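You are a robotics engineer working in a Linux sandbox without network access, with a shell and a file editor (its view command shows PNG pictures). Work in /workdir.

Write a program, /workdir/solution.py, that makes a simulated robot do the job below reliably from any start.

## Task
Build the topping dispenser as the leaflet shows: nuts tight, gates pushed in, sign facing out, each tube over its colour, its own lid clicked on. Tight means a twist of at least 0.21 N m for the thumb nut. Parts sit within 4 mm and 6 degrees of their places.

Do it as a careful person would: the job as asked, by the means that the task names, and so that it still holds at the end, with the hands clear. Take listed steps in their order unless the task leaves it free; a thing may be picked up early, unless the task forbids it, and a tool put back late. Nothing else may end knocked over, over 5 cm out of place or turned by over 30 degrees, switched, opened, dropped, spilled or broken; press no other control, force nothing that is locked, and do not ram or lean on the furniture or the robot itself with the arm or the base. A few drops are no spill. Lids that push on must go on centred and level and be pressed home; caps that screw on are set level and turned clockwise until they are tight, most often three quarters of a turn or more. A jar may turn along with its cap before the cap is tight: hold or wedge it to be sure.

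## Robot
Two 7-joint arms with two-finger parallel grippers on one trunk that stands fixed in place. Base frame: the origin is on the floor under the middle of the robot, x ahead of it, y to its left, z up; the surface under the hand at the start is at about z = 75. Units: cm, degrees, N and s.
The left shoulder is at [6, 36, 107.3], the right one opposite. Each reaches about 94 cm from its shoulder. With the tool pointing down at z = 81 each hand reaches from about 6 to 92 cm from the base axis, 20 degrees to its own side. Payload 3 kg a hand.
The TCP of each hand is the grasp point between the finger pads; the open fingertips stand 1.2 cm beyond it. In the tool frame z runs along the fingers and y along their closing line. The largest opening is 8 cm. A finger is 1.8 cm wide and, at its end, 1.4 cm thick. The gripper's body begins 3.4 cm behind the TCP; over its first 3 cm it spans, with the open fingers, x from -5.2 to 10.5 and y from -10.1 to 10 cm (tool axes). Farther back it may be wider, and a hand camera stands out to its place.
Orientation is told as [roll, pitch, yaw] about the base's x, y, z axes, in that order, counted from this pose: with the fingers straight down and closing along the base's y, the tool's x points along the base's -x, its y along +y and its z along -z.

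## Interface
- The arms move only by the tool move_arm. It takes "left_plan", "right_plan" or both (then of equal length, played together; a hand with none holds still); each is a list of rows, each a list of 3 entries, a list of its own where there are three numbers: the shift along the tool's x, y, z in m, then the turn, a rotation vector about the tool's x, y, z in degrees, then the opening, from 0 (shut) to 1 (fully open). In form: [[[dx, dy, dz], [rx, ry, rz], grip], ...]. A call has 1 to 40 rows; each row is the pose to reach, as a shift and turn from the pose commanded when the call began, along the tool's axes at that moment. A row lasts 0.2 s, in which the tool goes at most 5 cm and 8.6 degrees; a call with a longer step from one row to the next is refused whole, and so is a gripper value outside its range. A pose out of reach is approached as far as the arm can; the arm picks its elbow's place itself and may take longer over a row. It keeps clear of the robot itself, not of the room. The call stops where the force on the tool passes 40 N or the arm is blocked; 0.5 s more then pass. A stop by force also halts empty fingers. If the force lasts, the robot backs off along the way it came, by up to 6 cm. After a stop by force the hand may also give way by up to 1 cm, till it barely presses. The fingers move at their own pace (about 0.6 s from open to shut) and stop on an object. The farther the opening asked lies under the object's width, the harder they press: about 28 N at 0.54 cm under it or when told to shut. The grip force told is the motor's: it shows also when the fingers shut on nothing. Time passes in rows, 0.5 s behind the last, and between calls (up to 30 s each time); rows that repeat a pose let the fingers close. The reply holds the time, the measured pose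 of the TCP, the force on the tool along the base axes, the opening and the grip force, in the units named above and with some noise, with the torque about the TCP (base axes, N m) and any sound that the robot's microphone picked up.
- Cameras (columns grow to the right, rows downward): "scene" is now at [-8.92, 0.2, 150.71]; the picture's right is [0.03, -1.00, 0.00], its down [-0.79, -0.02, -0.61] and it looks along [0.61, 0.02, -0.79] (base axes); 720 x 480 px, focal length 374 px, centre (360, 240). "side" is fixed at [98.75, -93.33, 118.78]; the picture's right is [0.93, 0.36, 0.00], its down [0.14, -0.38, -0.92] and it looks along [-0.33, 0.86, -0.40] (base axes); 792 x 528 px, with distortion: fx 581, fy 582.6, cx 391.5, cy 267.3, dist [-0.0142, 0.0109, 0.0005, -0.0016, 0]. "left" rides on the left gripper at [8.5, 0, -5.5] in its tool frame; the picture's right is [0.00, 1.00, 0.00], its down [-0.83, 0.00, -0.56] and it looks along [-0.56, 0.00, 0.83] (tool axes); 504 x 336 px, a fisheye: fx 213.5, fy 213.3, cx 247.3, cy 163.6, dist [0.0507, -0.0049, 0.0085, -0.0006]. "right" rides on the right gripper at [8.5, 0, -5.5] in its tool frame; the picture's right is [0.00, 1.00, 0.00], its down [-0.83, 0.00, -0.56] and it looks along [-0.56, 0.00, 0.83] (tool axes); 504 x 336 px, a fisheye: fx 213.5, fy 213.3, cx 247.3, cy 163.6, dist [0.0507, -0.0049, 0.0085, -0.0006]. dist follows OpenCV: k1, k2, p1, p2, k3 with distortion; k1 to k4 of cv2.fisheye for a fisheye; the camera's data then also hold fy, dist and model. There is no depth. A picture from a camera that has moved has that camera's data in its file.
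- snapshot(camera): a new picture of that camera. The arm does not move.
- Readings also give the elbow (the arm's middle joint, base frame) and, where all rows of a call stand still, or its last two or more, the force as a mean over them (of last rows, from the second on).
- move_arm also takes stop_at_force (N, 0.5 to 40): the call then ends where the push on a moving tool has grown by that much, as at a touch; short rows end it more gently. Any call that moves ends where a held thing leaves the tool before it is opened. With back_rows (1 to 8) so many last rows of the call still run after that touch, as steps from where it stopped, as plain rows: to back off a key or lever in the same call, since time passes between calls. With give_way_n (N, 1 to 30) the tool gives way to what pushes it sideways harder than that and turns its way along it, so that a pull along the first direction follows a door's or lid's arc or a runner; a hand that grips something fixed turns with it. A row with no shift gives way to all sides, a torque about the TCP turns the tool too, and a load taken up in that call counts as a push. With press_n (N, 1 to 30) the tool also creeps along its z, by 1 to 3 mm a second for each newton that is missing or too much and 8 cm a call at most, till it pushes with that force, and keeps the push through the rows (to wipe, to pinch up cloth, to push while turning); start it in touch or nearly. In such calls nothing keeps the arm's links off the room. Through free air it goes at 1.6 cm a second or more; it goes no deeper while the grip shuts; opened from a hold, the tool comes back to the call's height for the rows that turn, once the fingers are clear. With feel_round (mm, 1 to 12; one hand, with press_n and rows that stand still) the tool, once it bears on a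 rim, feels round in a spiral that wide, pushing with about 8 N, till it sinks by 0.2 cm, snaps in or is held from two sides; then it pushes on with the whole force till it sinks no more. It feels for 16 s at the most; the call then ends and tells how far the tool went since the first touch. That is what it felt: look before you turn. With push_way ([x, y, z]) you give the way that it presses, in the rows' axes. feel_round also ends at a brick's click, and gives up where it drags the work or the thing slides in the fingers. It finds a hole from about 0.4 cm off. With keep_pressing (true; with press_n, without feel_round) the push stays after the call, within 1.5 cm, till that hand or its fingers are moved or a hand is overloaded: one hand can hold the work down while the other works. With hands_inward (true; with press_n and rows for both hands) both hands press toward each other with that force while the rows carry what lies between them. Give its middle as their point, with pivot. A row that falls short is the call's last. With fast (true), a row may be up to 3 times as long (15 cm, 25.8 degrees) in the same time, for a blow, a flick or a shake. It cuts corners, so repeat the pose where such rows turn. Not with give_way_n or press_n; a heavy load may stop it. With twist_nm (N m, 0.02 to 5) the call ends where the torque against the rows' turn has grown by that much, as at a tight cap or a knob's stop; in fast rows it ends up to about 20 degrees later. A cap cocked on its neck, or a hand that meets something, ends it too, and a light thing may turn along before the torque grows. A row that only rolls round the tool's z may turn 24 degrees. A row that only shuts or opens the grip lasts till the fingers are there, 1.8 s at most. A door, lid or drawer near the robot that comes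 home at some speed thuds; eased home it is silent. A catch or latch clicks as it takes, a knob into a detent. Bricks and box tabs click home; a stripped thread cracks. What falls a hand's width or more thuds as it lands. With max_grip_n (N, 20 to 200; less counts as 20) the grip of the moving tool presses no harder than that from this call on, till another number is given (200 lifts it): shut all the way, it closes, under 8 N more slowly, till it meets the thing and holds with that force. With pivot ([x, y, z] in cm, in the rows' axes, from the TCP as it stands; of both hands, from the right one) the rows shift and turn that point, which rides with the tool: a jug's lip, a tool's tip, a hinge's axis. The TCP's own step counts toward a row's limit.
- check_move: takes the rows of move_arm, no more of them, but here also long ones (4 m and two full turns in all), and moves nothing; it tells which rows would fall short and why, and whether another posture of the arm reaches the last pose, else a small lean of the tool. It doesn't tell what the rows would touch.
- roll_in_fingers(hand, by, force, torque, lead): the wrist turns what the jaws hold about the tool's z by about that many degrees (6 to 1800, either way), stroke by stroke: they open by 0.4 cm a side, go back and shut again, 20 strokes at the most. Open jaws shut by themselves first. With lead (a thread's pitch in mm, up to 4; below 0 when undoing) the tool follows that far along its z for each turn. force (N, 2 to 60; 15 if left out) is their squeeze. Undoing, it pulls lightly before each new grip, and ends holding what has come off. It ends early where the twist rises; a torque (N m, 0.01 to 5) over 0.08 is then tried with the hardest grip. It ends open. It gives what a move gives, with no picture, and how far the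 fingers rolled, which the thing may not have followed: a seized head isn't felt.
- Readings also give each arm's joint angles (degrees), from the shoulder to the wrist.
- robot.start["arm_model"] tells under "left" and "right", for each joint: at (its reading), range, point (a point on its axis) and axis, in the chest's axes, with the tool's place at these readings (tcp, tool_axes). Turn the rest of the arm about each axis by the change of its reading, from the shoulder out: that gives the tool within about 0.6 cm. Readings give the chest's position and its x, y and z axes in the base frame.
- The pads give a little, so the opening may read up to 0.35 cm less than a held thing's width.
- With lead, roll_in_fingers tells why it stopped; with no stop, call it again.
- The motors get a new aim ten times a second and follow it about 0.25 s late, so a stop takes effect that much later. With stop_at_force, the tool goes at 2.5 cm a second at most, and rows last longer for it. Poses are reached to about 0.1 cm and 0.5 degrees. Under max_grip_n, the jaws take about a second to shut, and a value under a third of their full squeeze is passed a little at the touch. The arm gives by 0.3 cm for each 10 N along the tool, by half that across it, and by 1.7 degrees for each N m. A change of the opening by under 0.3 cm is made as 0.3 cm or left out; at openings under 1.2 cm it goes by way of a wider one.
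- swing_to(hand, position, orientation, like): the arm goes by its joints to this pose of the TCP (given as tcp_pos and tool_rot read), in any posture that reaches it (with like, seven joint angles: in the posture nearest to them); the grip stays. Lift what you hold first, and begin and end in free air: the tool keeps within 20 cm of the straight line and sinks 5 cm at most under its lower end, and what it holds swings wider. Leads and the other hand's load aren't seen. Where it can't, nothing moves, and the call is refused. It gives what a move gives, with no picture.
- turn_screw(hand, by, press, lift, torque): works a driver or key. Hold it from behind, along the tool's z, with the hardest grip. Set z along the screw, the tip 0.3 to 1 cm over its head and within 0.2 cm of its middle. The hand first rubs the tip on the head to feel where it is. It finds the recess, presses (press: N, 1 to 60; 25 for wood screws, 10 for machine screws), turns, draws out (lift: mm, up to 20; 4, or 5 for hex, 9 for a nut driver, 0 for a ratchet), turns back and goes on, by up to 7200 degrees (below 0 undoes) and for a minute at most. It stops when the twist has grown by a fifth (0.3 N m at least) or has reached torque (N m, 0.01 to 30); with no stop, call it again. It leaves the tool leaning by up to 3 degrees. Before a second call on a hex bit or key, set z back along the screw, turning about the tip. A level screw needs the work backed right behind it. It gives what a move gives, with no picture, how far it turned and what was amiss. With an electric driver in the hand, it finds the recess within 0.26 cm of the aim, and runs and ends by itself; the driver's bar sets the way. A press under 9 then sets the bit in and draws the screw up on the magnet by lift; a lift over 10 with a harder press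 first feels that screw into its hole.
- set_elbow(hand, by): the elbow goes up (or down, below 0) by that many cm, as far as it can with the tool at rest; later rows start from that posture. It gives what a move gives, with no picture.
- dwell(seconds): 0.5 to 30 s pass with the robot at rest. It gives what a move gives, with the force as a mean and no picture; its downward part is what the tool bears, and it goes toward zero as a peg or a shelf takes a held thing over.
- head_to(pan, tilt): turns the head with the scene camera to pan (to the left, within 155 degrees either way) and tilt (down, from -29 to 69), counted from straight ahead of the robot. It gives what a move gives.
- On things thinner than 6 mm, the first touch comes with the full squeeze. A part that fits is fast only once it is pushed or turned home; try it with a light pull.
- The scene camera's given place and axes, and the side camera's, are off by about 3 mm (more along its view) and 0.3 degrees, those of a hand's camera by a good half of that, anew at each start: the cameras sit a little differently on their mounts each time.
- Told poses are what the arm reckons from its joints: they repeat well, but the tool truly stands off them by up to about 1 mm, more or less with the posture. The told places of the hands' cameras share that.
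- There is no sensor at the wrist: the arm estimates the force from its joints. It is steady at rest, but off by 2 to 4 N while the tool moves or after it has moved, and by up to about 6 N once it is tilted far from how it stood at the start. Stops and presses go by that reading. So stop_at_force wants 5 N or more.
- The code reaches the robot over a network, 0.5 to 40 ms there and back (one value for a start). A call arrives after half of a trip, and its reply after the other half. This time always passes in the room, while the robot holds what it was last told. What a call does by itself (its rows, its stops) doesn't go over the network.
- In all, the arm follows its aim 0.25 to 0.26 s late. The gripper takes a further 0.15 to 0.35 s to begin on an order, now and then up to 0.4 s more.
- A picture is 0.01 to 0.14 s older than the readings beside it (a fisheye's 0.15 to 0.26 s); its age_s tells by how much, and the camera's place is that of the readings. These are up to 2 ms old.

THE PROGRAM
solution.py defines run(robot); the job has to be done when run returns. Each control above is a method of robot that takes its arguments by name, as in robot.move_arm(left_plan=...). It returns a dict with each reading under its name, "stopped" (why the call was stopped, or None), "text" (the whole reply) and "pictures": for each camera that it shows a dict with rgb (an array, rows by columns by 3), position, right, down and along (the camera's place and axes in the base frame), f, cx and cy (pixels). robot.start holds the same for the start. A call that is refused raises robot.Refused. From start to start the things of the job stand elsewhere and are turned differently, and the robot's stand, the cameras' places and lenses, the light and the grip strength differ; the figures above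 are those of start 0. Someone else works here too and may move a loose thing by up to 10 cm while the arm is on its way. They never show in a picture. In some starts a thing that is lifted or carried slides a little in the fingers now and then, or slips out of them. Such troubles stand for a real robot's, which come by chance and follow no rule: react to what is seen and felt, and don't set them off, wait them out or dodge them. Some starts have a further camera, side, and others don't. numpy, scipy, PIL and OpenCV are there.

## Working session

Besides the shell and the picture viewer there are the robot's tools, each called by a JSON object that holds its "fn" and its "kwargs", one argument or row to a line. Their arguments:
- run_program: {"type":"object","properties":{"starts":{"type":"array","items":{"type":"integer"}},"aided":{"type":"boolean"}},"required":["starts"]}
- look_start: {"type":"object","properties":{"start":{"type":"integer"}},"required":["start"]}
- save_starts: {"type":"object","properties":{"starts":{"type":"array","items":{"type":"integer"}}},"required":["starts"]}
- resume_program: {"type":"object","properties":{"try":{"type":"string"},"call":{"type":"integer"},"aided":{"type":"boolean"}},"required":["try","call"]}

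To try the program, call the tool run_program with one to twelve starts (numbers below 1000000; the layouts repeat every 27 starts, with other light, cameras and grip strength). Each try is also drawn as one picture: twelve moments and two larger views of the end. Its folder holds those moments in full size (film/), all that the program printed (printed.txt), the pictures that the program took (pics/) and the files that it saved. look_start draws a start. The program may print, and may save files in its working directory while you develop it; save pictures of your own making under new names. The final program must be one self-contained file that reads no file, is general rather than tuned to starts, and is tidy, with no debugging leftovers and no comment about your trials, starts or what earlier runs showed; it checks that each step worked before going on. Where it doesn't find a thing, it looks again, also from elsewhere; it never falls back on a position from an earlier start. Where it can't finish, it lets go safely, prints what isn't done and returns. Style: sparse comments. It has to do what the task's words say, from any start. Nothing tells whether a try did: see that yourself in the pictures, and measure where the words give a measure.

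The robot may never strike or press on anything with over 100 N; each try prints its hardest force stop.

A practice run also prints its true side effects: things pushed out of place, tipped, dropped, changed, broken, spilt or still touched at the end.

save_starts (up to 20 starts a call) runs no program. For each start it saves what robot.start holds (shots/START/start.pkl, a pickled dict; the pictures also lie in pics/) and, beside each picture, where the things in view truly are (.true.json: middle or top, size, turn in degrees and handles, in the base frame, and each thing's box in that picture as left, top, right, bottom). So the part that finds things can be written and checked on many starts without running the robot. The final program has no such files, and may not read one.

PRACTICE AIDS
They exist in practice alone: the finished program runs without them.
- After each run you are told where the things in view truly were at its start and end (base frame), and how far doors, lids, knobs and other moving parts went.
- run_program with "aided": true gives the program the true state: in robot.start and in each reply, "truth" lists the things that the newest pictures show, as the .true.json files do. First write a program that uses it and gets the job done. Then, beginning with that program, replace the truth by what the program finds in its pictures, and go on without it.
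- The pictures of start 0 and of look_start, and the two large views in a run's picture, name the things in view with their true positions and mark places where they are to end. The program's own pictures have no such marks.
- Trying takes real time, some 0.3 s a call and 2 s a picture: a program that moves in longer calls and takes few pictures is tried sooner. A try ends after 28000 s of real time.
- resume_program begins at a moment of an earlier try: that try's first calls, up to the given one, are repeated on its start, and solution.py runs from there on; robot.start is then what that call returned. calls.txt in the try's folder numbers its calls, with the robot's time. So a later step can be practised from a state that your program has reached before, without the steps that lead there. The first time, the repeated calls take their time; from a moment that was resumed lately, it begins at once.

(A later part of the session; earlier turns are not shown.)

```bash
cd /workdir && cat src/70_handle.py
```

```text
# ---------------------------------------------------------------- handling parts

SURVEY = [(x, pitch, ys) for x, pitch in ((70, 0), (60, 15), (41, 20)) for ys in ((38, -12), (12, -38))]
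NUT_TORQUE, NUT_LEAD = 0.3, 1.25
IN_HAND = (0.1, 0.03, 0, 0, 0, 0)
SUNK = (0, 0.03, 0.3, 0, 4, 0)
SLID = (0.3, 0.03, 0.3, 1, 4, 0.5)
IN_PLACE = (0.12, 0.12, 0, 0, 0, 1)
FIXED = (0.001, 0.001, 0, 0, 0, 0)
IN_SLOT = (0.2, 0.2, 0, 0, 0, 1)
ASKEW = (0.3, 0.3, 0.2, 3, 3, 3)


class Worker:
    """Looks at parts, takes them, puts them down and fits them."""

    def __init__(self, robot):
        self.rig = Rig(robot)
        self.bench = self.planner = None

    def tour(self, height=107):
        """Takes pictures of the whole table with both hands, from above everything."""
        rig, views = self.rig, {hand: [] for hand in self.rig.hands}
        for hand in rig.hands:
            hand.opening = FULLY_OPEN
        rig.play({hand: between(hand.pose, raised(hand.pose, 108 - hand.pose[2, 3]), 3, 7) for hand in rig.hands})
        for x, pitch, ys in SURVEY:
            goals = {hand: pointing_down((x, y, height), 0, pitch) for hand, y in zip(rig.hands, ys)}
            rig.play({hand: between(hand.pose, goal, 3.5, 7) + [goal] for hand, goal in goals.items()})
            for hand in rig.hands:
                views[hand].append(rig.look(hand))
        return views

    def refit(self, thing, views, sigma=ON_TABLE, least=POSSIBLE):
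        """Refines a thing's pose, but not its height, and tells whether it was seen where it is expected."""
        seen = examine(thing.kind, thing.pose, views, self.bench.others(thing), sigma, reach=15, starts=100)
        log("  refit", thing.kind.name, P(seen.pose), difference(thing.pose, seen.pose), seen.score)  #DEV
        if seen.score < least:
            return False
        self.bench.relocate(thing, seen.pose)
        thing.score = seen.score
        return True

    def look_round(self, hand, point):
        """Views of a point from some sides."""
        views = []
        self.rig.make_ready(hand)
        for yaw in (0, -70, 70):
            out = unit((point - hand.shoulder) * (1, 1, 0))
            heading = np.degrees(np.arctan2(out[1], out[0])) + yaw
            for back, pitch, height in itertools.product((0, 6, -8, 12, -16, 20), (0, 20), (20, 33)):
                pose = pointing_down((*(point - back * out)[:2], TABLE_Z + height), heading, pitch)
                own = hand.balls(pose, FULLY_OPEN)
                if (hand.slack(pose) > 1 and self.rig.rooms(own, [self.bench.wall, *self.bench.things]).min() > 2
                        and self.rig.route(hand.alone, hand.pose, pose)):
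                    self.rig.travel(hand, pose, FULLY_OPEN)
                    views.append(self.rig.look(hand))
                    break
        return views

    def nearer_hand(self, point):
        return self.rig.hands[int(point[1] < 0)]

    def find_again(self, thing):
        """Searches for a thing from round its last place, then from all over the table, and looks closely at it."""
        bench, views = self.bench, []
        known = bench.others(thing, *bench.riders(thing))

        def search_near(centre, reach):
            views.extend(self.look_round(self.nearer_hand(centre), centre))
            reach += thing.kind.shape.radius
            return bench.search([thing.kind], views, known, (centre[:2] - reach, centre[:2] + reach))

        found = search_near(thing.centre, 25)
        if not found or found[0].score < SURE:
            for hand in self.rig.hands:
                self.rig.park(hand)
            views += sum(self.tour().values(), [])
            found = bench.search([thing.kind], views, known)
        if found and np.linalg.norm(found[0].centre - thing.centre) > 12:
            found = search_near(found[0].centre, 5)
        log("  found again", thing.kind.name, [(P(each.pose), round(each.score, 2)) for each in found])  #DEV
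        if not found:
            raise Trouble(f"the {thing.kind.name} can't be found")
        bench.relocate(thing, found[0].pose)

    def measure_stand(self, *hands):
        stand = self.bench.the(STAND)
        views = [view for hand in hands for view in self.look_round(hand, stand.centre)]
        if not self.refit(stand, views, least=SEEN):
            self.find_again(stand)
        for bridge in self.bench.every(BRIDGE):
            if bridge.parent:
                self.refit(bridge, views, IN_PLACE)

    def confirm(self, thing, hand):
        """Looks at a thing from where the hand is. Tells whether it is still about where it was."""
        before, view = thing.pose, self.rig.look(hand)
        for other in self.bench.loose:
            if other is not thing and np.linalg.norm(other.centre - thing.centre) < 13:
                self.refit(other, [view], least=SURE)
        if not self.refit(thing, [view], least=SEEN):
            self.find_again(thing)
            return False
        distance, angle = apart(before, thing.pose)
        return distance < 0.8 and (angle < 6 or not thing.kind.period)

    def take(self, thing, plan):
        """Takes a thing by the grasp that plan() gives, following it if it has been moved."""
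        rig = self.rig
        for _ in range(8):
            grasp = plan()
            if grasp is None:
                raise Trouble(f"there is no way to take the {thing.kind.name}")
            hand, tool = grasp.hand, thing.pose @ grasp.take
            log(" take", thing.kind.name, P(thing.pose), hand.name, grasp.grip, "lean %.0f" % lean_of(tool), grasp.cost)  #DEV
            tips = over_table(hand.balls(tool, grasp.grip.width)) + TABLE_Z
            hover = thing.surface()[:, 2].max() + 2.2 - tips
            rig.make_ready(hand)
            above, end = raised(tool, max(hover + 5, TABLE_Z + 12 - tips)), grasp.goal @ inverse(grasp.hold)
            if not (rig.stops(hand, hand.pose, above) and rig.stops(hand, above, raised(end, 6), thing, grasp.hold)):
                log("  no way", bool(rig.stops(hand, hand.pose, above)))  #DEV
                hand.failures.append(tool)
                continue
            rig.travel(hand, above, FULLY_OPEN)
            if self.confirm(thing, hand):
                rig.move(hand, raised(thing.pose @ grasp.take, hover), 1.5)
                if self.confirm(thing, hand):
                    break
        else:
            raise Trouble(f"the {thing.kind.name} can't be made out")
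        tool = thing.pose @ grasp.take
        rig.set_jaws(hand, grasp.grip.width + grasp.grip.play)
        rig.move(hand, raised(tool, hover - 1.5))
        if rig.move(hand, tool, 0.35, stop_at_force=6) and apart(hand.pose, tool)[0] > 0.25:
            hand.failures.append(tool)
            raise Trouble(f"the fingers met something over the {thing.kind.name}")
        rig.settle_at(hand, tool)
        rig.set_jaws(hand, 0, GENTLE if thing.kind in SMALL else FIRM)
        log("  gripped", hand.gap, hand.reading("grasp_force"), hand.reading("contact_force"), difference(tool, hand.pose))  #DEV
        if not -min(0.5, 0.8 * grasp.grip.width) < hand.gap - grasp.grip.width < 0.3:
            rig.set_jaws(hand, max(hand.gap + 0.6, grasp.grip.width + grasp.grip.play))
            raise Trouble(f"the {thing.kind.name} wasn't gripped well")
        miss = difference(np.eye(4), inverse(hand.pose) @ tool) * (1, 0, 1, 0, 1, 0)
        hand.load, hand.hold, hand.grip = thing, nudged(np.eye(4), miss) @ grasp.hold, grasp.grip
        rig.move(hand, raised(tool, 2), 0.6)
        return grasp

    def check_hold(self, hand, view):
        """Measures how the load lies in the fingers."""
        options = []
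        for sigma, reach, doubt in ((IN_HAND, 6, 0), (SUNK, 24, 0.1), (SLID, 24, 0.17)):
            hold, score = fit(hand.load.kind.shape, hand.hold, [view.in_tool_frame()], sigma, (), reach,
                              inverse(hand.hold)[:3, 3], 12 * reach)
            options.append((score - (doubt or min(apart(hand.hold, hold)[0] ** 2 * 4, 0.12)), hold))
        hold = max(options, key=lambda option: option[0])[1]
        log("  hold", difference(hand.hold, options[0][1])[:2], options[0][0], *([] if hold is options[0][1] else [x for s, h in options[1:] for x in ("SLID", difference(hand.hold, h), s)]), "gap", hand.gap)  #DEV
        hand.hold, hand.load.pose = hold, hand.pose @ hold

    def release(self, hand):
        hand.load = None
        self.rig.set_jaws(hand, hand.gap + 0.2 + min(hand.grip.play, 1))
        self.rig.move(hand, raised(hand.pose, 4), 0.8)

    def put_down(self, hand, goal):
        rig, thing = self.rig, hand.load
        rig.travel(hand, raised(goal @ inverse(hand.hold), 3))
        self.check_hold(hand, rig.look(hand))
        tool = goal @ inverse(hand.hold)
        if not rig.move(hand, raised(tool, 0.4), 0.4, stop_at_force=6):
            rig.move(hand, raised(tool, -0.1), 0.15, stop_at_force=6)
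        if hand.pose[2, 3] > tool[2, 3] + 0.8:
            raise Trouble(f"something is in the way under the {thing.kind.name}")
        self.release(hand)
        if tilt_of(goal) < 40:
            goal = shift(*goal[:2, 3], TABLE_Z) @ turn(z=yaw_of(goal))
        self.bench.relocate(thing, goal)

    def relay(self, thing, plan):
        grasp = self.take(thing, plan)
        self.put_down(grasp.hand, grasp.goal)

    def clear_away(self, thing, reserved):
        self.make_room(thing, reserved)
        self.relay(thing, lambda: self.planner.stopover(thing, reserved=reserved))

    def make_room(self, thing, reserved=()):
        reserved = [*reserved, Thing(ELBOW_ROOM, shift(*thing.centre))]
        for other in self.planner.crowders(thing):
            self.relay(other, lambda: self.planner.stopover(other, reserved=reserved))

    def aim(self, hand, seat):
        """Brings the load to the mouth of its seat, looking at both on the way."""
        rig, parent, views = self.rig, seat.parent, []
        for go, height in ((rig.travel, 6), (rig.move, 1.5)):
            go(hand, raised(seat.pose(seat.depth + 1.5) @ inverse(hand.hold), height))
            views.append(rig.look(hand))
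            self.check_hold(hand, views[-1])
            if (views[-1].sees(parent.surface(100), self.bench.blockers(parent)).mean() > 0.25
                    and not self.refit(parent, views, FIXED if parent.kind is STAND else IN_PLACE, FAINT)):
                raise Trouble(f"the {parent.kind.name} isn't where it was")
        rig.move(hand, seat.pose(seat.depth + 0.8) @ inverse(hand.hold), 0.5, max_grip_n=FIRM)
        rig.settle_at(hand, seat.pose(seat.depth + 0.4) @ inverse(hand.hold),
                      apply(hand.hold, hand.load.kind.leads), seat.way)

    def shortfall(self, hand, seat):
        return (seat.pose() - hand.load.pose)[:3, 3] @ seat.way

    def slide_in(self, hand, seat):
        """Lowers the load into its seat, feeling round where it catches and pushing where it is tight, and lets go."""
        rig, home, mouth = self.rig, seat.stiff + 0.2, seat.depth - 0.22
        for _ in range(3):
            self.aim(hand, seat)
            rig.move(hand, seat.pose(-0.3) @ inverse(hand.hold), 0.15, stop_at_force=7)
            log("  short", self.shortfall(hand, seat))  #DEV
            if self.shortfall(hand, seat) > max(home, mouth):
                before = hand.pose  #DEV
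                rig.play({hand: [hand.pose] * 3}, press_n=12, feel_round=3,
                         push_way=(seat.way @ hand.pose[:3, :3]).tolist())
                log("  felt", self.shortfall(hand, seat), difference(np.eye(4), inverse(before) @ hand.pose))  #DEV
            if home < self.shortfall(hand, seat) < mouth:
                rig.move(hand, seat.pose(-1) @ inverse(hand.hold), 0.15, stop_at_force=22)
                log("  pushed", self.shortfall(hand, seat))  #DEV
            short = self.shortfall(hand, seat)
            if short < home:
                return self.release(hand)
            rig.move(hand, shift(*seat.way * (short - seat.depth - 1.5)) @ hand.pose, 0.4)
        raise Trouble(f"the {hand.load.kind.name} doesn't go home")

    @contextlib.contextmanager
    def held_down(self, hand, seat):
        """Has the other hand hold the stand down, as it would tip under a push from the front."""
        rig, helper = self.rig, self.rig.other(hand)
        rig.travel(hand, raised(seat.pose(seat.depth + 1.5) @ inverse(hand.hold), 6))
        rig.set_jaws(helper, BRACE_GAP)
        tool = next((tool for tool in self.planner.braces(helper, seat, hand.hold, 0.7)
                     if rig.route(helper.alone, helper.pose, raised(tool, 2))), None)
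        if tool is None:
            hand.failures.append(seat.pose() @ inverse(hand.hold))
            raise Trouble("the other hand can't hold the stand")
        log("  brace", helper.name, P(inverse(self.bench.the(STAND).pose) @ tool), tool[:3, 2])  #DEV
        rig.travel(helper, raised(tool, 2))
        rig.settle_at(helper, raised(tool, 0.4))
        rig.play({helper: [raised(tool, 0.4)] * 8}, press_n=25, keep_pressing=True, push_way=(-tool[2, :3]).tolist())
        log("  braced", difference(tool, helper.pose), helper.reading("contact_force"))  #DEV
        try:
            yield
        finally:
            rig.move(helper, raised(tool, 2.5), 0.4)

    def shove(self, hand, seat):
        """Pushes the load home in short steps that each correct its line, and eases off again."""
        commanded = hand.pose
        for short in spread(-0.5, self.shortfall(hand, seat), 0.5)[-2::-1]:
            goal = seat.pose(short) @ inverse(hand.hold)
            commanded = commanded @ inverse(hand.pose) @ goal
            if self.rig.move(hand, goal, 0.13, stop_at_force=25):
                commanded = hand.pose
                break
            log("  shove", short, difference(np.eye(4), inverse(seat.pose(short)) @ hand.load.pose)[:4], hand.reading("contact_force"), self.rig.other(hand).reading("contact_force"))  #DEV
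            if hand.reading("contact_force") @ seat.way < -30:
                break
        eased = seat.pose(max(self.shortfall(hand, seat) + 0.2, -0.2)) @ inverse(hand.hold)
        self.rig.move(hand, hand.pose @ inverse(commanded) @ eased, 0.3)

    def push_in(self, hand, seat):
        """Pushes the load into a slot that grips it and lets go. Takes hold again while it is seen to stick out."""
        rig, thing = self.rig, hand.load
        with self.held_down(hand, seat):
            self.aim(hand, seat)
            for _ in range(3):
                self.shove(hand, seat)
                if self.shortfall(hand, seat) > seat.depth - 1.5:
                    rig.move(hand, seat.pose(seat.depth + 1.5) @ inverse(hand.hold), 0.2)
                    raise Trouble(f"the {thing.kind.name} has missed its slot")
                self.release(hand)
                short = self.sticking_out(thing, seat, [rig.look(hand)])
                if short < 0.3:
                    return
                tool = seat.pose(short) @ inverse(hand.hold)
                rig.play({hand: between(hand.pose, raised(tool, 4), 1, 5) + between(raised(tool, 4), tool, 0.5, 5)})
                rig.set_jaws(hand, 0)
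                hand.load, thing.pose = thing, hand.pose @ hand.hold
            self.release(hand)

    def sticking_out(self, thing, seat, views):
        self.refit(seat.parent, views, IN_PLACE, SURE)
        seen = max((examine(thing.kind, seat.pose(short), views, self.bench.others(thing), IN_SLOT, reach=9, starts=30)
                    for short in np.linspace(0, seat.depth, 11)), key=lambda each: each.score)
        log("  sticks out", difference(np.eye(4), inverse(seat.pose()) @ seen.pose), seen.score)  #DEV
        return (seat.pose() - seen.pose)[:3, 3] @ seat.way if seen.score > SEEN else 0

    def come_over(self, point, opening):
        """Brings the handier hand over a point, pointing down, with its last joint in the middle of its range."""
        tool = pointing_down(point)
        hand = max(self.rig.hands, key=lambda each: 10 * min(each.slack(tool), 4) + each.side * point[1]
                   - apart(each.pose, tool)[0] / 3)
        tool = tool @ turn(z=hand.side * (hand.posture(tool)[0][6] + 45))
        self.rig.make_ready(hand)
        self.rig.travel(hand, raised(tool, 3), opening)
        return hand, tool

    def roll(self, hand, angle):
        """Rolls a nut for a while. Gives how far, and whether it is tight."""
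        rig = self.rig
        reply = rig.call("roll_in_fingers", hand=hand.name, by=angle, force=20, lead=np.sign(angle) * NUT_LEAD,
                         torque=NUT_TORQUE if angle > 0 else 3 * NUT_TORQUE)
        hand.opening = hand.gap
        rig.move(hand, hand.pose @ turn(z=hand.side * np.clip(hand.reading("joint angles")[6] + 45, -90, 90)))
        rig.call("set_elbow", hand=hand.name, by=15)
        return float(reply["fingers rolled"]), "torque asked for" in (reply["stopped"] or "")

    def tighten(self, nut):
        rig = self.rig
        hand, tool = self.come_over(apply(nut.pose, (0, 0, 2.65)), 4.6)
        rig.settle_at(hand, tool)
        tight = any(self.roll(hand, 1800)[1] for _ in range(5))
        rig.move(hand, raised(hand.pose, 9), 1.5)
        rig.straighten(hand, tool[:3, 3] + 9 * UP)
        self.measure_stand(hand)
        if not tight:
            raise Trouble("the thumb nut doesn't get tight")
        log("  nut top", self.touch(apply(nut.pose, (np.sign(apply(inverse(nut.parent.pose), nut.centre)[0]) * 0, 0, 1.77)), 6))  #DEV

    def touch(self, point, force):
        """Presses down at a point with the shut fingers. Gives how far over it they stop."""
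        rig = self.rig
        hand, tool = self.come_over(point + FINGERTIP * UP, 0)
        rig.settle_at(hand, raised(tool, 1.5))
        rig.move(hand, raised(tool, -2.3), 0.1, stop_at_force=force)
        height = hand.pose[2, 3] - tool[2, 3]
        rig.move(hand, raised(tool, 3), 0.5)
        return height

    def click(self, lid):
        for force in (28, 37):
            height = self.touch(apply(lid.pose, (0, 0, 1.4)), force)
            log("  pressed", height, self.rig.heard)  #DEV
            if "snap" in self.rig.heard:
                break
        if height > (0.35 if "snap" in self.rig.heard else 0.15):
            raise Trouble(f"the {lid.kind.name} doesn't click on")

    def install(self, things, seat):
        """Fits the handiest of some like parts and returns it."""
        planner = self.planner

        def direct(thing):
            return planner.grasp(planner.site(thing), planner.target(thing, seat))

        grasps = {thing: direct(thing) for thing in things}
        thing = min(things, key=lambda each: grasps[each].cost if grasps[each] else 2000 - planner.site(each).open())
        if not grasps[thing]:
            self.make_room(thing)
            for _ in range(4):
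                if not direct(thing):
                    self.relay(thing, lambda: planner.stopover(thing, planner.target(thing, seat)))
        hand = self.take(thing, lambda: direct(thing)).hand
        (self.push_in if seat.gripping else self.slide_in)(hand, seat)
        thing.pose = seat.pose()
        if not self.in_place(thing, hand, seat.stiff):
            self.rig.lost.append(thing)
            raise Trouble(f"the {thing.kind.name} isn't in its place")
        thing.parent = seat.parent
        return thing

    def in_place(self, thing, hand, proud=0.0):
        """Whether a part is seen where it belongs, from where the hand is or else from round it."""
        for look in (lambda: [self.rig.look(hand)], lambda: self.look_round(hand, thing.centre)):
            seen = examine(thing.kind, raised(thing.pose, proud / 2), look(), self.bench.others(thing), ASKEW,
                           reach=15, starts=100)
            distance, angle = apart(raised(thing.pose, proud / 2), seen.pose)
            log("  seated", difference(thing.pose, seen.pose), seen.score)  #DEV
            if seen.score > POSSIBLE and distance < 0.5 + proud / 2 and angle < 8:
                return True
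        return False

    def recover(self):
        """Puts down what the hands still hold after a trouble, and looks for what has got lost or moved."""
        rig = self.rig
        for hand in rig.hands:
            if hand.load:
                self.put_down(hand, self.planner.parking(hand))
            elif hand.opening < FULLY_OPEN:
                rig.set_jaws(hand, hand.gap + (hand.opening == 0))
                rig.move(hand, raised(hand.pose, 4), 1)
        for thing in rig.lost:
            self.bench.relocate(thing, raised(thing.pose, TABLE_Z - thing.surface()[:, 2].min()))
        self.measure_stand(self.nearer_hand(self.bench.the(STAND).centre))
        while rig.lost:
            self.find_again(rig.lost[-1])
            rig.lost.pop()
```

```bash
cd /workdir && cat src/90_run.py; cat build.py dev/harness.py dev/lib.py dev/ed.py
```

```text
# ---------------------------------------------------------------- the leaflet's steps

ATTEMPTS = 6


class Builder(Worker):
    def __init__(self, robot):
        super().__init__(robot)
        self.fitted, self.holder_home = {}, None

    def survey(self):
        tour = self.tour()
        for hand, views in tour.items():
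            align_with_fingertips(views)
            hand.mount = inverse(views[0].tool) @ views[0].pose
            hand.grey = np.median([view.grey for view in views], axis=0)
            for view in views:
                view.grey = hand.grey
        views = sum(tour.values(), [])
        bench = Bench(views)
        bench.things += bench.search(LARGE + SMALL, views, bench.things)
        self.bench = self.rig.bench = bench
        self.planner = Planner(self.rig)
        holder = bench.the(HOLDER)
        bench.things.append(Thing(SIGN, holder.pose @ IN_HOLDER, parent=holder))
        for hand, own in tour.items():
            own += self.look_round(hand, bench.the(STAND).centre + (0, 10 * hand.side, 0))
        views = sum(tour.values(), [])
        for thing in bench.every(*LARGE, *SMALL):
            self.refit(thing, views)
        calibrate(list(tour.values()), bench.things)
        for hand, own in tour.items():
            log("mount", difference(np.eye(4), inverse(hand.mount) @ inverse(own[0].tool) @ own[0].pose), len(own))  #DEV
            hand.mount = inverse(own[0].tool) @ own[0].pose
        tubes = sorted(bench.every(TUBE), key=lambda tube: pinkness(tube, views, bench.things))
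        for tube, flavour in zip(tubes, ("green", "brown", "pink")):
            tube.flavour = flavour

    def draw_post(self, side, course, goal):
        """Slides the stand over the table by one of its posts."""
        rig, stand = self.rig, self.bench.the(STAND)
        for _ in range(3):
            poses = course(stand.pose, side, goal)
            if np.linalg.norm(post_of(poses[-1], side) - post_of(stand.pose, side)) < 0.5:
                return
            hand, path = self.planner.post_grip(poses, side)
            if not hand or self.planner.in_the_way(poses, 0.5):
                return
            rig.make_ready(hand)
            rig.travel(hand, raised(path[0], 9), FULLY_OPEN)
            if self.confirm(stand, hand):
                rig.set_jaws(hand, 4)
                if rig.move(hand, path[0], 0.5, stop_at_force=8) and apart(hand.pose, path[0])[0] > 0.5:
                    raise Trouble("the fingers met something beside the post")
                rig.set_jaws(hand, 0)
                log("  draw", course.__name__, hand.name, P(stand.pose), P(poses[-1]), hand.gap)  #DEV
                if abs(hand.gap - POST_WIDTH) < 0.5:
                    rig.play({hand: path + path[-1:]})
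                    self.bench.relocate(stand, poses[-1])
                rig.set_jaws(hand, 4)
                rig.move(hand, raised(hand.pose, 6), 1)
                return self.measure_stand(hand)

    def place_stand(self):
        """Brings the stand to where both hands will reach its front, clearing its way first."""
        stand, planner = self.bench.the(STAND), self.planner
        for _ in range(5):
            if (planner.stand_slack(stand.pose) > 0.8 and planner.roomy(stand.pose, 0.5)
                    and not planner.shut_in(self.bench.the(HOLDER), stand.pose)):
                break
            side, goal, poses, blocking = planner.stand_move()
            planner.dispenser.pose = goal
            log(" stand", P(stand.pose), side, P(goal), [thing.kind.name for thing in blocking])  #DEV
            for thing in blocking:
                self.clear_away(thing, [Thing(STAND, pose) for pose in poses[::-3]])
            self.draw_post(side, towed, goal)
            self.draw_post(-side, swung, goal)
        else:
            raise Trouble("the stand doesn't come within reach")
        planner.dispenser.pose = stand.pose
        for thing in self.bench.loose:
            if planner.shut_in(thing, stand.pose):
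                self.clear_away(thing, [])

    def read_sign(self, sign, holder):
        """Measures where the sign stands and which way it faces."""
        views = self.look_round(self.nearer_hand(sign.centre), sign.centre)
        if not self.refit(holder, views):
            self.find_again(holder)
        blockers = self.bench.blockers(sign)
        labels = [colourfulness(holder.pose @ turn(z=yaw) @ IN_HOLDER, views, blockers) for yaw in (0, 180)]
        log("  labels", labels)  #DEV
        if labels[1] > labels[0]:
            self.bench.relocate(holder, holder.pose @ turn(z=180))

    def clamp_sign(self, sign, stand):
        """Takes the sign between both hands, as one hand round it would not fit under the bridge."""
        rig, wide = self.rig, self.planner.sign_team(stand.pose, 1)
        for hand in rig.hands:
            rig.park(hand)
        for hand in rig.hands:
            rig.travel(hand, raised(sign.pose @ wide[hand], 4), FULLY_OPEN)
        if not self.refit(sign, [rig.look(hand) for hand in rig.hands], FIXED):
            raise Trouble("the sign isn't where it was")
        if rig.carry(wide, between(raised(sign.pose, 4), sign.pose, 0.4, 5), stop_at_force=8):
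            raise Trouble("the fingers met something beside the sign")
        slack = self.squeeze(wide, sign)
        for wider in (0.5, 0.2, 0, -0.1, -0.2):
            team = self.planner.sign_team(stand.pose, wider)
            rig.carry(team, [sign.pose] * 3)
            log("  squeeze", wider, self.squeeze(team, sign) - slack, [hand.gap for hand in team])  #DEV
            if wider <= 0 and self.squeeze(team, sign) - slack > 6:
                return team
        rig.carry(wide, [sign.pose] * 2)
        raise Trouble("the sign isn't between the fingers")

    def squeeze(self, team, sign):
        return np.mean([np.sign(offset[0, 3]) * hand.reading("contact_force") @ sign.pose[:3, 0]
                        for hand, offset in team.items()])

    def lower_sign(self, team, sign, seat):
        """Carries the sign to a slot and tries round its mouth till it goes in."""
        rig = self.rig
        path = rig.route(team, raised(sign.pose, 2), seat.pose(3), sign)
        if path is None:
            return False
        rig.carry(team, between(sign.pose, raised(sign.pose, 2), 0.4, 5) + path)
        sign.parent = None
        for x, y in sorted(itertools.product((0, 0.12, -0.12), repeat=2), key=np.count_nonzero):
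            held = sign.pose = seat.pose(1.8)
            rig.carry(team, [held] * 4)
            views = [rig.look(hand) for hand in team]
            for thing in (seat.parent, sign):
                self.refit(thing, views, IN_PLACE, SEEN)
            aim = seat.pose() @ shift(x, y) @ inverse(sign.pose) @ held
            rig.carry(team, [raised(aim, 1.6)] * 3)
            rig.carry(team, between(raised(aim, 1.6), raised(aim, 0.15), 0.12, 5), stop_at_force=7)
            short = max(hand.pose[2, 3] - (aim @ offset)[2, 3] for hand, offset in team.items())
            sign.pose = raised(aim, short)
            log("  sign", x, y, short, self.squeeze(team, sign), [hand.reading("contact_force") for hand in team])  #DEV
            if short < 0.6 and self.sticking_out(sign, seat, [rig.look(hand) for hand in team]) < 0.9:
                sign.parent = seat.parent
                return True
        return False

    def fit_sign(self):
        rig, planner = self.rig, self.planner
        sign, holder, stand = map(self.bench.the, (SIGN, HOLDER, STAND))
        self.measure_stand(*rig.hands)
        self.read_sign(sign, holder)
        if not planner.sign_in_reach(sign, sign.pose, 0.4):
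            self.holder_home = holder.pose if self.holder_home is None else self.holder_home
            self.relay(holder, lambda: planner.holder_move(holder, sign))
            self.read_sign(sign, holder)
        team = self.clamp_sign(sign, stand)
        for seat in (Seat(stand, IN_CLIPS, 1.2), Seat(holder, IN_HOLDER, 1.0)):
            if self.lower_sign(team, sign, seat):
                break
        wide = planner.sign_team(stand.pose, 1)
        for _ in range(2):
            rig.carry(wide, [sign.pose] * 2)
        rig.carry(wide, between(sign.pose, sign.pose @ shift(0, -0.5, 5), 0.7, 5))
        sign.pose = seat.pose()
        if sign.parent is not stand or not any(self.in_place(sign, hand) for hand in team):
            raise Trouble("the sign isn't in its clips")

    def return_holder(self):
        holder, planner = self.bench.the(HOLDER), self.planner
        if self.holder_home is not None:
            self.relay(holder, lambda: planner.grasp(planner.site(holder), planner.site(holder, self.holder_home)))

    def fit(self, kind, place, parent, offset, depth, **options):
        parent = self.bench.the(STAND) if parent is STAND else self.fitted[parent]
        loose = [thing for thing in self.bench.every(kind)
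                 if not thing.parent and thing.flavour in (None, FLAVOURS[place + 1])]
        self.rig.heard = ""
        self.fitted[kind, place] = self.install(loose, Seat(parent, shift(*offset), depth, **options))

    def steps(self):
        def step(kind, *arguments, **options):
            return kind.name, partial(self.fit, kind, *arguments, **options)

        yield "finding the parts", self.survey
        yield "stand", self.place_stand
        yield step(TRAY, 0, STAND, (0, ROW_Y, BASE_TOP), 0.4)
        for k in COLUMNS:
            yield step(CUP, k, (TRAY, 0), (k * PITCH, 0, TRAY_FLOOR), 0.5)
        yield step(BRIDGE, 0, STAND, (0, ROW_Y, POST_TOP), 2.3)
        for k in SIDES:
            yield step(NUT, k, (BRIDGE, 0), (k * POST_X, 0, 1.2), 1.1, stiff=1.1)
            yield "tightening it", lambda k=k: self.tighten(self.fitted[NUT, k])
        for k in COLUMNS:
            yield step(VALVE, k, (BRIDGE, 0), (k * PITCH, 0, -1), 2.2)
        for k in COLUMNS:
            yield step(GATE, k, (VALVE, k), (0, -0.65, 2.72), 5.03, axis=(0, 1, 0), gripping=True)
        for k in COLUMNS:
            yield step(TUBE, k, (VALVE, k), (0, 0, 4.04), 1.46)
        for k, lid in zip(COLUMNS, LIDS):
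            yield step(lid, 0, (TUBE, k), (0, 0, 8.4), 0.8, stiff=0.15)
            yield "clicking it on", lambda lid=lid: self.click(self.fitted[lid, 0])
        yield "sign", self.fit_sign
        yield "putting the sign's holder back", self.return_holder

    def persist(self, step):
        for hand in self.rig.hands:
            hand.failures.clear()
        for attempt in range(ATTEMPTS):
            try:
                if attempt and self.bench:
                    self.recover()
                return step()
            except Trouble as trouble:
                log("TROUBLE", trouble)  #DEV
                if attempt == ATTEMPTS - 1:
                    raise

    def withdraw(self):
        for hand in self.rig.hands:
            with contextlib.suppress(Trouble):
                if hand.load:
                    self.put_down(hand, self.planner.parking(hand))
                self.rig.park(hand)

    def build(self):
        steps = list(self.steps())
        for number, (name, step) in enumerate(steps):
            if skip(self, name): continue  #DEV
            try:
                self.persist(step)
            except Trouble as trouble:
                print(f"Stopped, because {trouble}. Not done: {', '.join(name for name, _ in steps[number:])}.")
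                break
        if self.bench:
            self.withdraw()


def run(robot):
    Builder(robot).build()
"""python build.py [final] [extra.py]: concatenates src/*.py; lines ending in #DEV are kept only in practice builds."""
import sys,glob,re
final='final' in sys.argv
text=''.join(open(f).read() for f in sorted(glob.glob('/workdir/src/[0-9]*.py')))
if final: text=''.join(l for l in text.splitlines(True) if not l.rstrip().endswith('#DEV'))
else:
    text='import os\nos.environ.update(OPENBLAS_NUM_THREADS="1", OMP_NUM_THREADS="1")\n'+text
    text+=open('/workdir/dev/harness.py').read()
    for f in sys.argv[1:]: text+='RESUME = pickle.loads(%r)\n'%open(f,'rb').read() if f.endswith('.pkl') else 'LAST = %s\n'%f if f.isdigit() else open(f).read()
compile(text,'solution.py','exec'); open('/workdir/solution.py','w').write(text); print(len(text.splitlines()),'lines')


# ---- practice harness
import time, pickle, traceback
cv2.setNumThreads(1)
np.set_printoptions(suppress=True, linewidth=200, precision=2)
KINDS = {k.name: k for k in list(globals().values()) + LIDS if isinstance(k, Kind)}
_S = dict(file=None, t0=time.time(), calls=0, pics=0, quiet=False)
def log(*a):
    if _S['quiet']: return
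    text = ' '.join('%.2f' % x if isinstance(x, (float, np.floating)) else str(x) for x in a)
    if _S['file'] is None: print(text)
    else: print('[%d %ds]' % (_S['calls'], time.time() - _S['t0']), text, file=_S['file'], flush=True)
def P(pose): return '(%.2f %.2f %.2f|%.1f t%.1f)' % (*pose[:3, 3], yaw_of(pose), tilt_of(pose))
def dump(bench):
    if _S['file']:
        pickle.dump([(t.kind.name, t.pose, t.score, t.flavour) for t in [bench.table, bench.wall] + bench.things], open('bench_%04d.pkl' % _S['calls'], 'wb'))
def undump(rows):
    b = Bench.__new__(Bench); b.table, b.wall, *b.things = [Thing(KINDS[r[0]], np.array(r[1]), *r[2:4]) for r in rows]; rim = b.table.surface()[:, :2]; b.area = rim.min(0) - 2, rim.max(0) + 2; return b
def overlay(v, things, s=2, box=None, gamma=.8):
    im = cv2.resize(np.clip(255 * (v.rgb[..., ::-1] / 255) ** gamma, 0, 255).astype('u1'), None, fx=s, fy=s, interpolation=cv2.INTER_CUBIC)
    v = copy.copy(v); v.carried = []
    for t in things:
        m = Matches(v, t.kind.shape, t.pose, 4, [(u.kind.shape, u.pose) for u in things if u is not t])
        tr = m.trust() / m.weight
        for p, w in zip(m.pixels, tr): cv2.circle(im, tuple(np.round((p + .5) * s - .5).astype(int).tolist()), 1 if s > 1 else 0, (0, 255, 0) if w > .4 else (0, 0, 255), -1)
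    return im if box is None else im[box[1] * s:box[3] * s, box[0] * s:box[2] * s]
_call, _look = Rig.call, Rig.look
def _flush(rig):
    last = _S.pop('view', None)
    if last and _S['file']:
        n, v, hand, gap = last
        with open('views.pkl', 'ab') as f:
            pickle.dump(dict(call=n, pic=_S['pics'], hand=hand.name, tool=v.tool, mount=inverse(v.tool) @ v.pose, gap=gap, grey=v.grey,
                things=[(t.kind.name, t.pose, t.score, t.flavour) for t in [rig.bench.table, rig.bench.wall] + rig.bench.things] if rig.bench else None), f)
def _logged(self, control, **a):
    _flush(self)
    r = _call(self, control, **a); _S['calls'] += 1
    extra = [l for l in r['text'].split('\n') if l and not l.startswith(('left_', 'right_', 'chest', 'head', 'clock'))]
    opts = {k: v for k, v in a.items() if not k.endswith('_plan')}
    if control != 'snapshot' and (r['stopped'] or opts):
        h = a.get('hand') or ('left' if 'left_plan' in a else 'right')
        log('   ', control, {k: np.round(v, 2).tolist() if isinstance(v, (list, float)) else v for k, v in opts.items()}, h, self.reply[h + '_tcp_pos'], 'F', self.reply[h + '_contact_force'], 'T', self.reply[h + '_ft_torque'], 'gap', self.reply[h + '_finger_gap'], ' | '.join(extra)[:400])
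    elif any('sound' in l.lower() or 'heard' in l.lower() for l in extra): log('   ', control, ' | '.join(extra)[:300])
    return r
def _looked(self, hand):
    v = _look(self, hand); _S['rig'] = self; _S['pics'] += 1; _S['view'] = (_S['calls'], v, hand, hand.gap); return v
Rig.call, Rig.look = _logged, _looked
_run = run
def run(robot):
    _S['file'] = open('log.txt', 'w'); _S['t0'] = time.time(); _S['calls'] = _S['pics'] = 0
    st = globals().get('RESUME')
    if st:
        _S['calls'] = st['calls']; fake = dict(right=[1, 0, 0], down=[0, 1, 0], along=[0, 0, 1], position=[0, 0, 0])
        robot.start.update(pictures=dict(left=fake, right=fake), arm_model=dict(left=st['hands'][0][3], right=st['hands'][1][3]))
    try: (globals().get('practice') or _run)(robot)
    except Exception: log(traceback.format_exc()); print(traceback.format_exc()[-250:])
    if 'rig' in _S: _flush(_S['rig'])
    log('end; cpu', time.process_time())

def _state(b):
    T = [b.bench.table, b.bench.wall] + b.bench.things
    return dict(step=_S['step'], calls=_S['calls'], reply={k: v for k, v in b.rig.reply.items() if k.startswith(('left_', 'right_', 'chest'))}, things=[(t.kind.name, t.pose, t.score, t.flavour, T.index(t.parent) if t.parent else None) for t in T], area=b.bench.area,
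        fitted={(k.name, p): T.index(t) for (k, p), t in b.fitted.items()}, hands=[(h.mount, h.grey, h.opening, h.model) for h in b.rig.hands],
        rest={k: v for k, v in vars(b).items() if isinstance(v, np.ndarray)})
def restore(b, st):
    b.bench = b.rig.bench = undump(st['things']); b.bench.area = st['area']; b.planner = Planner(b.rig)
    T = [b.bench.table, b.bench.wall] + b.bench.things
    for t, r in zip(T, st['things']): t.parent = T[r[4]] if r[4] else None
    b.fitted = {(KINDS[k], p): T[i] for (k, p), i in st['fitted'].items()}
    for h, r in zip(b.rig.hands, st['hands']): h.mount, h.grey, h.opening, h.model = r
    vars(b).update(st['rest'])
def skip(b, name):
    _S['step'] = _S.get('step', -1) + 1
    st = globals().get('RESUME')
    if st and _S['step'] < st['step'] or _S['step'] > globals().get('LAST', 99) + 1 or _S['step'] in globals().get('SKIP', ()): return True
    if st and _S['step'] == st['step']: restore(b, st)
    log('STEP', _S['step'], name)
    if b.bench: pickle.dump(_state(b), open('state_%02d.pkl' % _S['step'], 'wb'))
    return _S['step'] > globals().get('LAST', 99)
import os; os.environ.update(OPENBLAS_NUM_THREADS="1")
import sys,glob,json,time; sys.path.insert(0,'/workdir/dev')
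from cam import load
from mont import mont
for _f in sorted(glob.glob('/workdir/src/[0-9]*.py')): exec(compile(open(_f).read(),_f,'exec'))
exec(open('/workdir/dev/harness.py').read())
NAMES={'dispenser stand':STAND,'crumb tray':TRAY,'dispenser bridge':BRIDGE,'topping sign':SIGN,'topping cup':CUP,'valve body':VALVE,'slide gate':GATE,'chocolate chip tube':TUBE,'sprinkle tube':TUBE,'pistachio tube':TUBE}
def truth(s):
    th=[]
    for f in sorted(glob.glob(f'/workdir/shots/{s}/pics/*.true.json')):
        for t in json.load(open(f))['things']:
            if not any(u['name']==t['name'] and u.get('centre')==t.get('centre') for u in th): th.append(t)
    return th
MOUNT=shift(8.5,0,-5.5)@turn(y=-34.2)@turn(z=90)
def fview(f,gap=8.):
    p=load(f); told=np.eye(4); told[:3]=np.column_stack([p[k] for k in("right","down","along","position")])
    m=shift(*([-.11,-.03,.03] if 'left' in f else [.04,.02,.06]))@MOUNT
    v=View(p,told@inverse(m),m,gap); v.name=f; return v
def sviews(s):
    vs=[fview(f) for f in sorted(glob.glob(f'/workdir/runs/008_start{s}/pics/*t.png')+glob.glob(f'/workdir/runs/01[01]_start{s}/pics/*t.png')) if '000_' not in f]
    for h in('left','right'):
        own=[v for v in vs if h in v.name]; align_with_fingertips(own); g=np.median([v.grey for v in own],0)
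        for v in own: v.grey=g
    return vs
SS=(0,1,2,4,5,9,12,14,18,21,23,26)
def bench(s): return undump(pickle.load(open(f'/workdir/benches/{s}.pkl','rb')))
COL={'stand':(0,0,0),'crumb tray':(150,150,150),'bridge':(60,150,200),'cup':(200,200,200),'thumb nut':(40,40,40),'valve body':(200,120,80),'slide gate':(0,120,255),'tube':(160,60,160),'brown lid':(30,60,100),'pink lid':(180,130,255),'green lid':(40,170,40),'rack':(110,190,220),'leaflet':(215,235,215),'easel':(190,215,190),'table':(240,240,240),'wall':(100,100,100)}
def plot(b,title='',k=3.6,ghosts=()):
    c=b.table.pose[:2,3]; W,H=int(128*k),int(86*k); im=np.full((H,W,3),255,'u1')
    px=lambda p:np.round(np.stack([W/2-(p[...,1]-c[1])*k,H/2-(p[...,0]-c[0])*k],-1)).astype('i4')
    for t in [b.table,b.wall]+b.every(EASEL_FOOT)+[t for t in b.things if t.kind is not EASEL_FOOT]:
        for h in t.kind.shape.hulls: cv2.fillConvexPoly(im,cv2.convexHull(px(apply(t.pose,h))),COL.get(t.kind.name,(0,0,220)))
        if t.kind is STAND: cv2.line(im,*map(tuple,px(apply(t.pose,[(-9,-5,0),(9,-5,0)])).tolist()),(255,255,255),1)
    for t in ghosts: cv2.polylines(im,[cv2.convexHull(px(apply(t.pose,t.kind.shape.hulls[0])))],True,(0,0,255))
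    for y in(-36,36): cv2.circle(im,tuple(px(np.array([6,y])).tolist()),int(80*k),(255,180,180))
    cv2.putText(im,str(title),(20,18),0,.6,(0,0,255),2); return im
class FakeRobot:
    Refused=KeyError
    def __init__(s): s.start=pickle.load(open('/workdir/shots/0/start.pkl','rb'))
def offline(b):
    rig=Rig(FakeRobot()); rig.bench=b
    for h in rig.hands: rig.reply[h.name+'_tcp_pos']=h.rest[:3,3].tolist(); rig.reply[h.name+'_tool_rot']=[0,0,0]
    return rig,Planner(rig)
def records(run):
    d=glob.glob(f'/workdir/runs/{run}')[0]; out={}
    with open(d+'/views.pkl','rb') as f:
        while True:
            try: r=pickle.load(f)
            except EOFError: break
            r['dir']=d; out[r['call']]=r
    return out
def rview(r):
    fs=sorted(glob.glob(r['dir']+'/pics/*t.png'),key=lambda f:int(f.split('/')[-1].split('_')[0]))[r['pic']-1:r['pic']+2]
    f=min(fs,key=lambda f:np.linalg.norm(json.load(open(f[:-3]+'json'))['position']-(r['tool']@r['mount'])[:3,3])); v=View(load(f),r['tool'],r['mount'],r['gap'],r['grey']); v.name=f
    return v,(undump(r['things']) if r['things'] else None)
def grid(v,pose,axis,at,a0,a1,b0,b1,s,gamma=1.,tick=1.):
    i,j={'z':(0,1),'y':(0,2),'x':(1,2)}[axis]; a,b=np.meshgrid(np.arange(a0,a1,1/s),np.arange(b1,b0,-1/s)); Q=np.full(a.shape+(3,),float(at)); Q[...,i]=a; Q[...,j]=b
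    im=cv2.remap(v.rgb[...,::-1].copy(),v.project(apply(pose,Q)).astype('f4'),None,cv2.INTER_CUBIC); im=(255*np.clip(im/255,0,1)**gamma).astype('u1')
    A,B=[np.arange(np.ceil(l/tick)*tick,h,tick) for l,h in((a0,a1),(b0,b1))]
    for a in A:
        for b in B: cv2.circle(im,(int(round((a-a0)*s)),int(round((b1-b)*s))),1,(0,0,255),-1)
        cv2.putText(im,'%g'%a,(int((a-a0)*s)-4,10),0,0.35,(0,0,255))
    for b in B: cv2.putText(im,'%g'%b,(0,int((b1-b)*s)+3),0,0.35,(0,0,255))
    return im
def builder(f):
    b=Builder(FakeRobot()); st=pickle.load(open('/workdir/runs/'+f+'.pkl','rb')); restore(b,st)
    for h in b.rig.hands: b.rig.reply.update({h.name+'_tcp_pos':h.rest[:3,3].tolist(),h.name+'_tool_rot':[0,0,0],h.name+'_joint angles':h.posture(h.rest)[0]})
    b.rig.reply.update(st.get('reply',{})); return b
def why(S,n=6):
    """best near-misses of a site"""
    rig=S.rig; out=[]
    for p,g,h in itertools.product(PITCHES,S.part.kind.grips,rig.hands):
        for y in g.yaws:
            for sy in S.part.kind.symmetries:
                t=S.part.pose@sy@pointing_down(g.centre,y,p)
                if lean_of(t)>S.most_lean+3 or h.slack(t)<-3: continue
                own=h.balls(t,g.width+g.play); r=rig.rooms(own,S.things); o=rig.other(h); ap=rig.rooms(np.vstack([coarse(own)+(0,0,z,0) for z in range(0,26,3)]),rig.bench.tall)
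                m={'slack':h.slack(t)-.4,'slack12':h.slack(raised(t,12))-.4,'table':over_table(own)-.1,'self':rig.rooms(own,[S.part])[0]-.1,S.things[r.argmin()].kind.name:r.min()-.35,'arms':rig.arms_apart({h:raised(t,12),o:o.rest})-3,'app_'+rig.bench.tall[ap.argmin()].kind.name:ap.min()-.2}
                out.append((-sum(min(v,0) for v in m.values()),'%s %s y%d p%d lean%.0f yaw%.0f '%(h.name,g.centre,y,p,lean_of(t),yaw_of(t))+' '.join('%s%.1f'%kv for kv in m.items() if kv[1]<0)))
    print(S.part.kind.name,P(S.part.pose),sum(o[0]==0 for o in out),'open'); [print('  ',o[1]) for o in sorted(out)[:n]]
def ed(p,*pairs):
    p='/workdir/'+p if '/' in p else __import__('glob').glob(f'/workdir/src/{p}*.py')[0]; s=open(p).read()
    for a,b in zip(pairs[::2],pairs[1::2]):
        assert s.count(a)>=1,(p,a); s=s.replace(a,b)
    open(p,'w').write(s)
def cut(p,a,b,new=''):
    p=__import__('glob').glob(f'/workdir/src/{p}*.py')[0]; s=open(p).read(); i=s.index(a); j=s.index(b,i+1) if b else len(s)
    open(p,'w').write(s[:i]+new+s[j:])
```

```bash
cd /workdir && cat dev/dry.py dev/dry_stubs.py dev/dryall.sh dev/sl.sh dev/ov.py dev/gates.py; ls runs | tail -30; df -h /workdir | tail -1; free -m; nproc
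```

```text
"""dry.py STATE|layout...: runs the planning and motion logic on a kinematic stand-in, with perfect sight."""
exec(open('/workdir/dev/lib.py').read())
VERB='-v' in sys.argv; _S['quiet']=not VERB
class Dry(FakeRobot):
    def answer(s,**k): return dict(stopped=None,text='',**k)
    def put(s,h,pose,q):
        s.rig.reply.update({h.name+'_tcp_pos':pose[:3,3].copy(),h.name+'_tool_rot':Rotation.from_matrix((pose@FINGERS_DOWN)[:3,:3]).as_euler('xyz',True),h.name+'_joint angles':q})
    def move_arm(s,**a):
        s.calls+=1
        for h in s.rig.hands:
            rows=a.get(h.name+'_plan')
            if not rows: continue
            p0=last=h.pose; q=h.reading('joint angles')
            for d,r,g in rows:
                pose=p0@shift(*np.array(d)*100)@turn(*r); dd,da=apart(last,pose); last=pose; s.rows+=1
                assert dd<5 and da<8.6,('long row',dd,da)
                for _ in range(2):
                    tool,pts,ax=h.chain(q); J=np.vstack([np.radians(np.cross(ax,tool[:3,3]-pts)).T,ax.T]); q=q+J.T@np.linalg.solve(J@J.T+1e-4*np.eye(6),difference(tool,pose))
                s.put(h,pose,q); T=[s.rig.bench.wall]+s.rig.bench.others(h.load,*[t for t in s.rig.bench.every(SIGN) if s.rig.other(h).load is t])
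                if dd>.01 or da>.1:
                    own=h.balls(pose,h.gap,(pts[3],pts[4],ax[4]*np.sign(ax[4]@(pts[4]-pts[3])))); rm=s.rig.rooms(own,T)
                    if rm.min()<-.05 and not (g==0 and T[rm.argmin()].kind in (STAND,*LIDS) and not h.load) and T[rm.argmin()].kind is not SIGN: log('HIT',T[rm.argmin()].kind.name,rm.min(),own[(T[rm.argmin()].distance(own[:,:3])-own[:,3]).argmin(),3],h.gap,[(f.name,f.lineno) for f in traceback.extract_stack()[4:-3]]); s.hits[(_S['step'],T[rm.argmin()].kind.name)]=round(min(rm.min(),s.hits.get((_S['step'],T[rm.argmin()].kind.name),0)),1)
            s.rig.reply[h.name+'_finger_gap']=g*8 if g else s.width
        return s.answer()
    def set_elbow(s,hand,by):
        h=s.rig.hands[hand=='right']; s.put(h,h.pose,np.array(h.posture(h.pose)[0])); return s.answer()
    def swing_to(s,hand,**a): return s.set_elbow(hand,0)
    def roll_in_fingers(s,hand,**a): s.rig.reply[hand+'_finger_gap']=3.75; return {'stopped':'torque asked for','text':'','fingers rolled':2200}
    def dwell(s,**a): return s.answer()
Rig.call=_call; Rig.look=lambda s,h:None
Worker.refit=lambda *a,**k:True; Worker.check_hold=lambda *a,**k:None; examine=lambda kind,pose,*a,**k:Thing(kind,pose)
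exec(open('/workdir/dev/dry_stubs.py').read())
def dry(name):
    R=_S['R']=Dry(); R.calls=R.rows=0; R.hits={}; t0=time.time(); _S['step']=-1
    if '/' in name: B=builder(name); first=int(name[-2:])
    else:
        B=Builder(FakeRobot()); b=B.bench=B.rig.bench=bench(name); B.planner=Planner(B.rig); first=1
        if not b.every(SIGN): b.things.append(Thing(SIGN,b.the(HOLDER).pose@IN_HOLDER))
        sg=[t for t in truth(name) if 'sign' in t['name']][0]
        if abs(wrapped(yaw_of(b.the(HOLDER).pose)-sg['yaw']))>90: b.the(HOLDER).pose=b.the(HOLDER).pose@turn(z=180)
        b.the(SIGN).pose=b.the(HOLDER).pose@IN_HOLDER; b.the(SIGN).parent=b.the(HOLDER)
        for t in b.things:
            if t.kind in SMALL+LARGE and tilt_of(t.pose)<5: t.pose[2,3]=75+(.65 if t.pose[2,3]>75.35 else 0)
    R.rig=B.rig; B.rig.robot=R
    if '/' not in name:
        for h in B.rig.hands: R.put(h,h.rest,np.array(h.posture(h.rest)[0]))
    out='ok'; notes=R.notes=[]
    for k,(nm,step) in enumerate(B.steps()):
        if k<first or k>LAST: continue
        _S['step']=k; log('STEP',k,nm); tag=name.split('/')[-1].split('_')[0]
        if tag!='state' and not os.environ.get('NOSAVE'): pickle.dump(_state(B),open('/workdir/runs/dry/%s_%02d.pkl'%(tag,k),'wb'))
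        try: B.persist(step)
        except Trouble as e:
            out='FAIL %d %s: %s [%s]'%(k,nm,e,' '.join(f.name for f in traceback.extract_tb(e.__traceback__)[2:]))
            if VERB: traceback.print_exc()
            break
    print(name,out,'calls',R.calls,'rows',R.rows,'%.0fs'%(time.time()-t0),' '.join(notes),' '.join('!%d:%s%.1f'%(a,b,v) for (a,b),v in R.hits.items()),flush=True); return B
LAST=int(os.environ.get('LAST',99))
if __name__=='__main__':
    for n in sys.argv[1:]:
        if n[0]!='-': B=dry(n)
_take=Worker.take
def _t(s,thing,plan):
    def p():
        g=plan()
        if g: s.rig.robot.width=g.grip.width
        return g
    return _take(s,thing,p)
Worker.take=_t
_relay=Worker.relay
def _r(s,thing,plan): s.rig.robot.notes.append('relay:%d:%s'%(_S['step'],thing.kind.name.split()[-1])); return _relay(s,thing,plan)
Worker.relay=_r
Worker.look_round=lambda *a:[]
Builder.read_sign=lambda *a:None
Builder.squeeze=lambda s,team,sign:100*(15-abs(list(team.values())[0][0,3]))
_dp=Builder.draw_post
def _d(s,side,course,goal):
    s.rig.robot.width=1.8; a=s.bench.the(STAND).pose; _dp(s,side,course,goal); b=s.bench.the(STAND).pose
    s.rig.robot.notes.append('%s%.0f/%.0f'%(course.__name__[0],np.linalg.norm(post_of(a,side)-post_of(b,side)),apart(a,b)[1]))
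Builder.draw_post=_d
_log=log
def log(*a):
    if a[0]=='TROUBLE' or a[0]=='  no way': _S['R'].notes.append('<%d:%s>'%(_S['step'],str(a[1])[-22:]))
    _log(*a)
Worker.sticking_out=lambda *a:0
Rig.look=lambda s,h:type('V',(),dict(sees=lambda *a:np.zeros(1)))()
#!/bin/bash
cd /workdir; L=${@:-$(seq 0 26)}; echo $L | tr ' ' '\n' | xargs -P 2 -n 1 timeout 1500 python dev/dry.py 2>&1 | sed 's/relay://g; s/ _t / /; s/ _r / /' | grep "^[0-9]\|Error\|src/" | sort -nu | cut -c1-260
#!/bin/bash
# short log: drops routine lines
W=${W:-330} /workdir/dev/lg.sh /workdir/runs/$1 "$2" | grep '^\[' | awk '/ take /{t=1} /gripped/{t=0; if(!ENVIRON["G"])next} /refit/{if(t&&$NF>0.4)next} /max_grip_n|set_elbow|swing_to/{if(!/TOUCH|stopped|ound|eard/)next} /saf/{if(!/TOUCH|stopped|ound|eard/)next} {print}' | sed -E "s/\{'hand[^}]*\} //; s/, width=[0-9.]+//"
exec(open('/workdir/dev/lib.py').read())
# ov.py run calls... [box=l,t,r,b] [s=2] [c=2] [raw=1]
o=dict(a.split('=') for a in sys.argv if '=' in a); R=records(sys.argv[1]); ims=[]
for c in [int(a) for a in sys.argv[2:] if '=' not in a]:
    c=min(R,key=lambda k:abs(k-c)); v,b=rview(R[c]); im=overlay(v,[] if 'raw' in o else [t for t in b.things if np.linalg.norm(t.centre-v.eye)<float(o.get('d',35))],int(o.get('s',2)),eval(o.get('box','None')),float(o.get('g',.7)))
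    cv2.putText(im,str(c),(5,18),0,.6,(0,255,255),2); ims.append(im)
mont(ims,'/tmp/m.png',min(len(ims),int(o.get('c',2))))
import re,sys,glob
for f in sorted(sum([glob.glob(f'/workdir/runs/{p}*/log.txt') for p in sys.argv[1:]],[])):
    row=None
    for l in open(f):
        n=lambda s:[float(x) for x in re.findall(r'-?\d+\.?\d*',s)]
        if ' brace ' in l: row=[f.split('/')[3],'brace %.0f,%.0f'%tuple(n(l.split('brace')[1])[:2])]
        elif ' shove ' in l and row:
            v=n(l.split('shove')[1]); row.append('%.1f:%.0f'%(v[0]-v[2],(v[5]**2+v[6]**2)**.5)+('(%+.2f)'%v[3] if len(row)<6 else ''))
        elif 'refit valve' in l and row and len(row)>2: row.append('moved %s'%n(l.split('[')[2])[:2]); print(' '.join(row)); row=None
017_start16
018_start10
019_start10
020_start10
021_start10
022_start10
023_start10
024_start10
025_start10
025_start20
025_start3
026_start20
027_start20
028_start20
029_start20
030_start20
031_start20
032_start20
033_start20
034_start31
034_start35
035_start54
035_start57
035_start58
035_start62
035_start64
035_start67
035_start70
035_start73
dry
/dev/vda        252G  1.8G   80G   3% /
               total        used        free      shared  buff/cache   available
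Mem:            3987         214        3871          13          51        3773
Swap:              0           0           0
2
```

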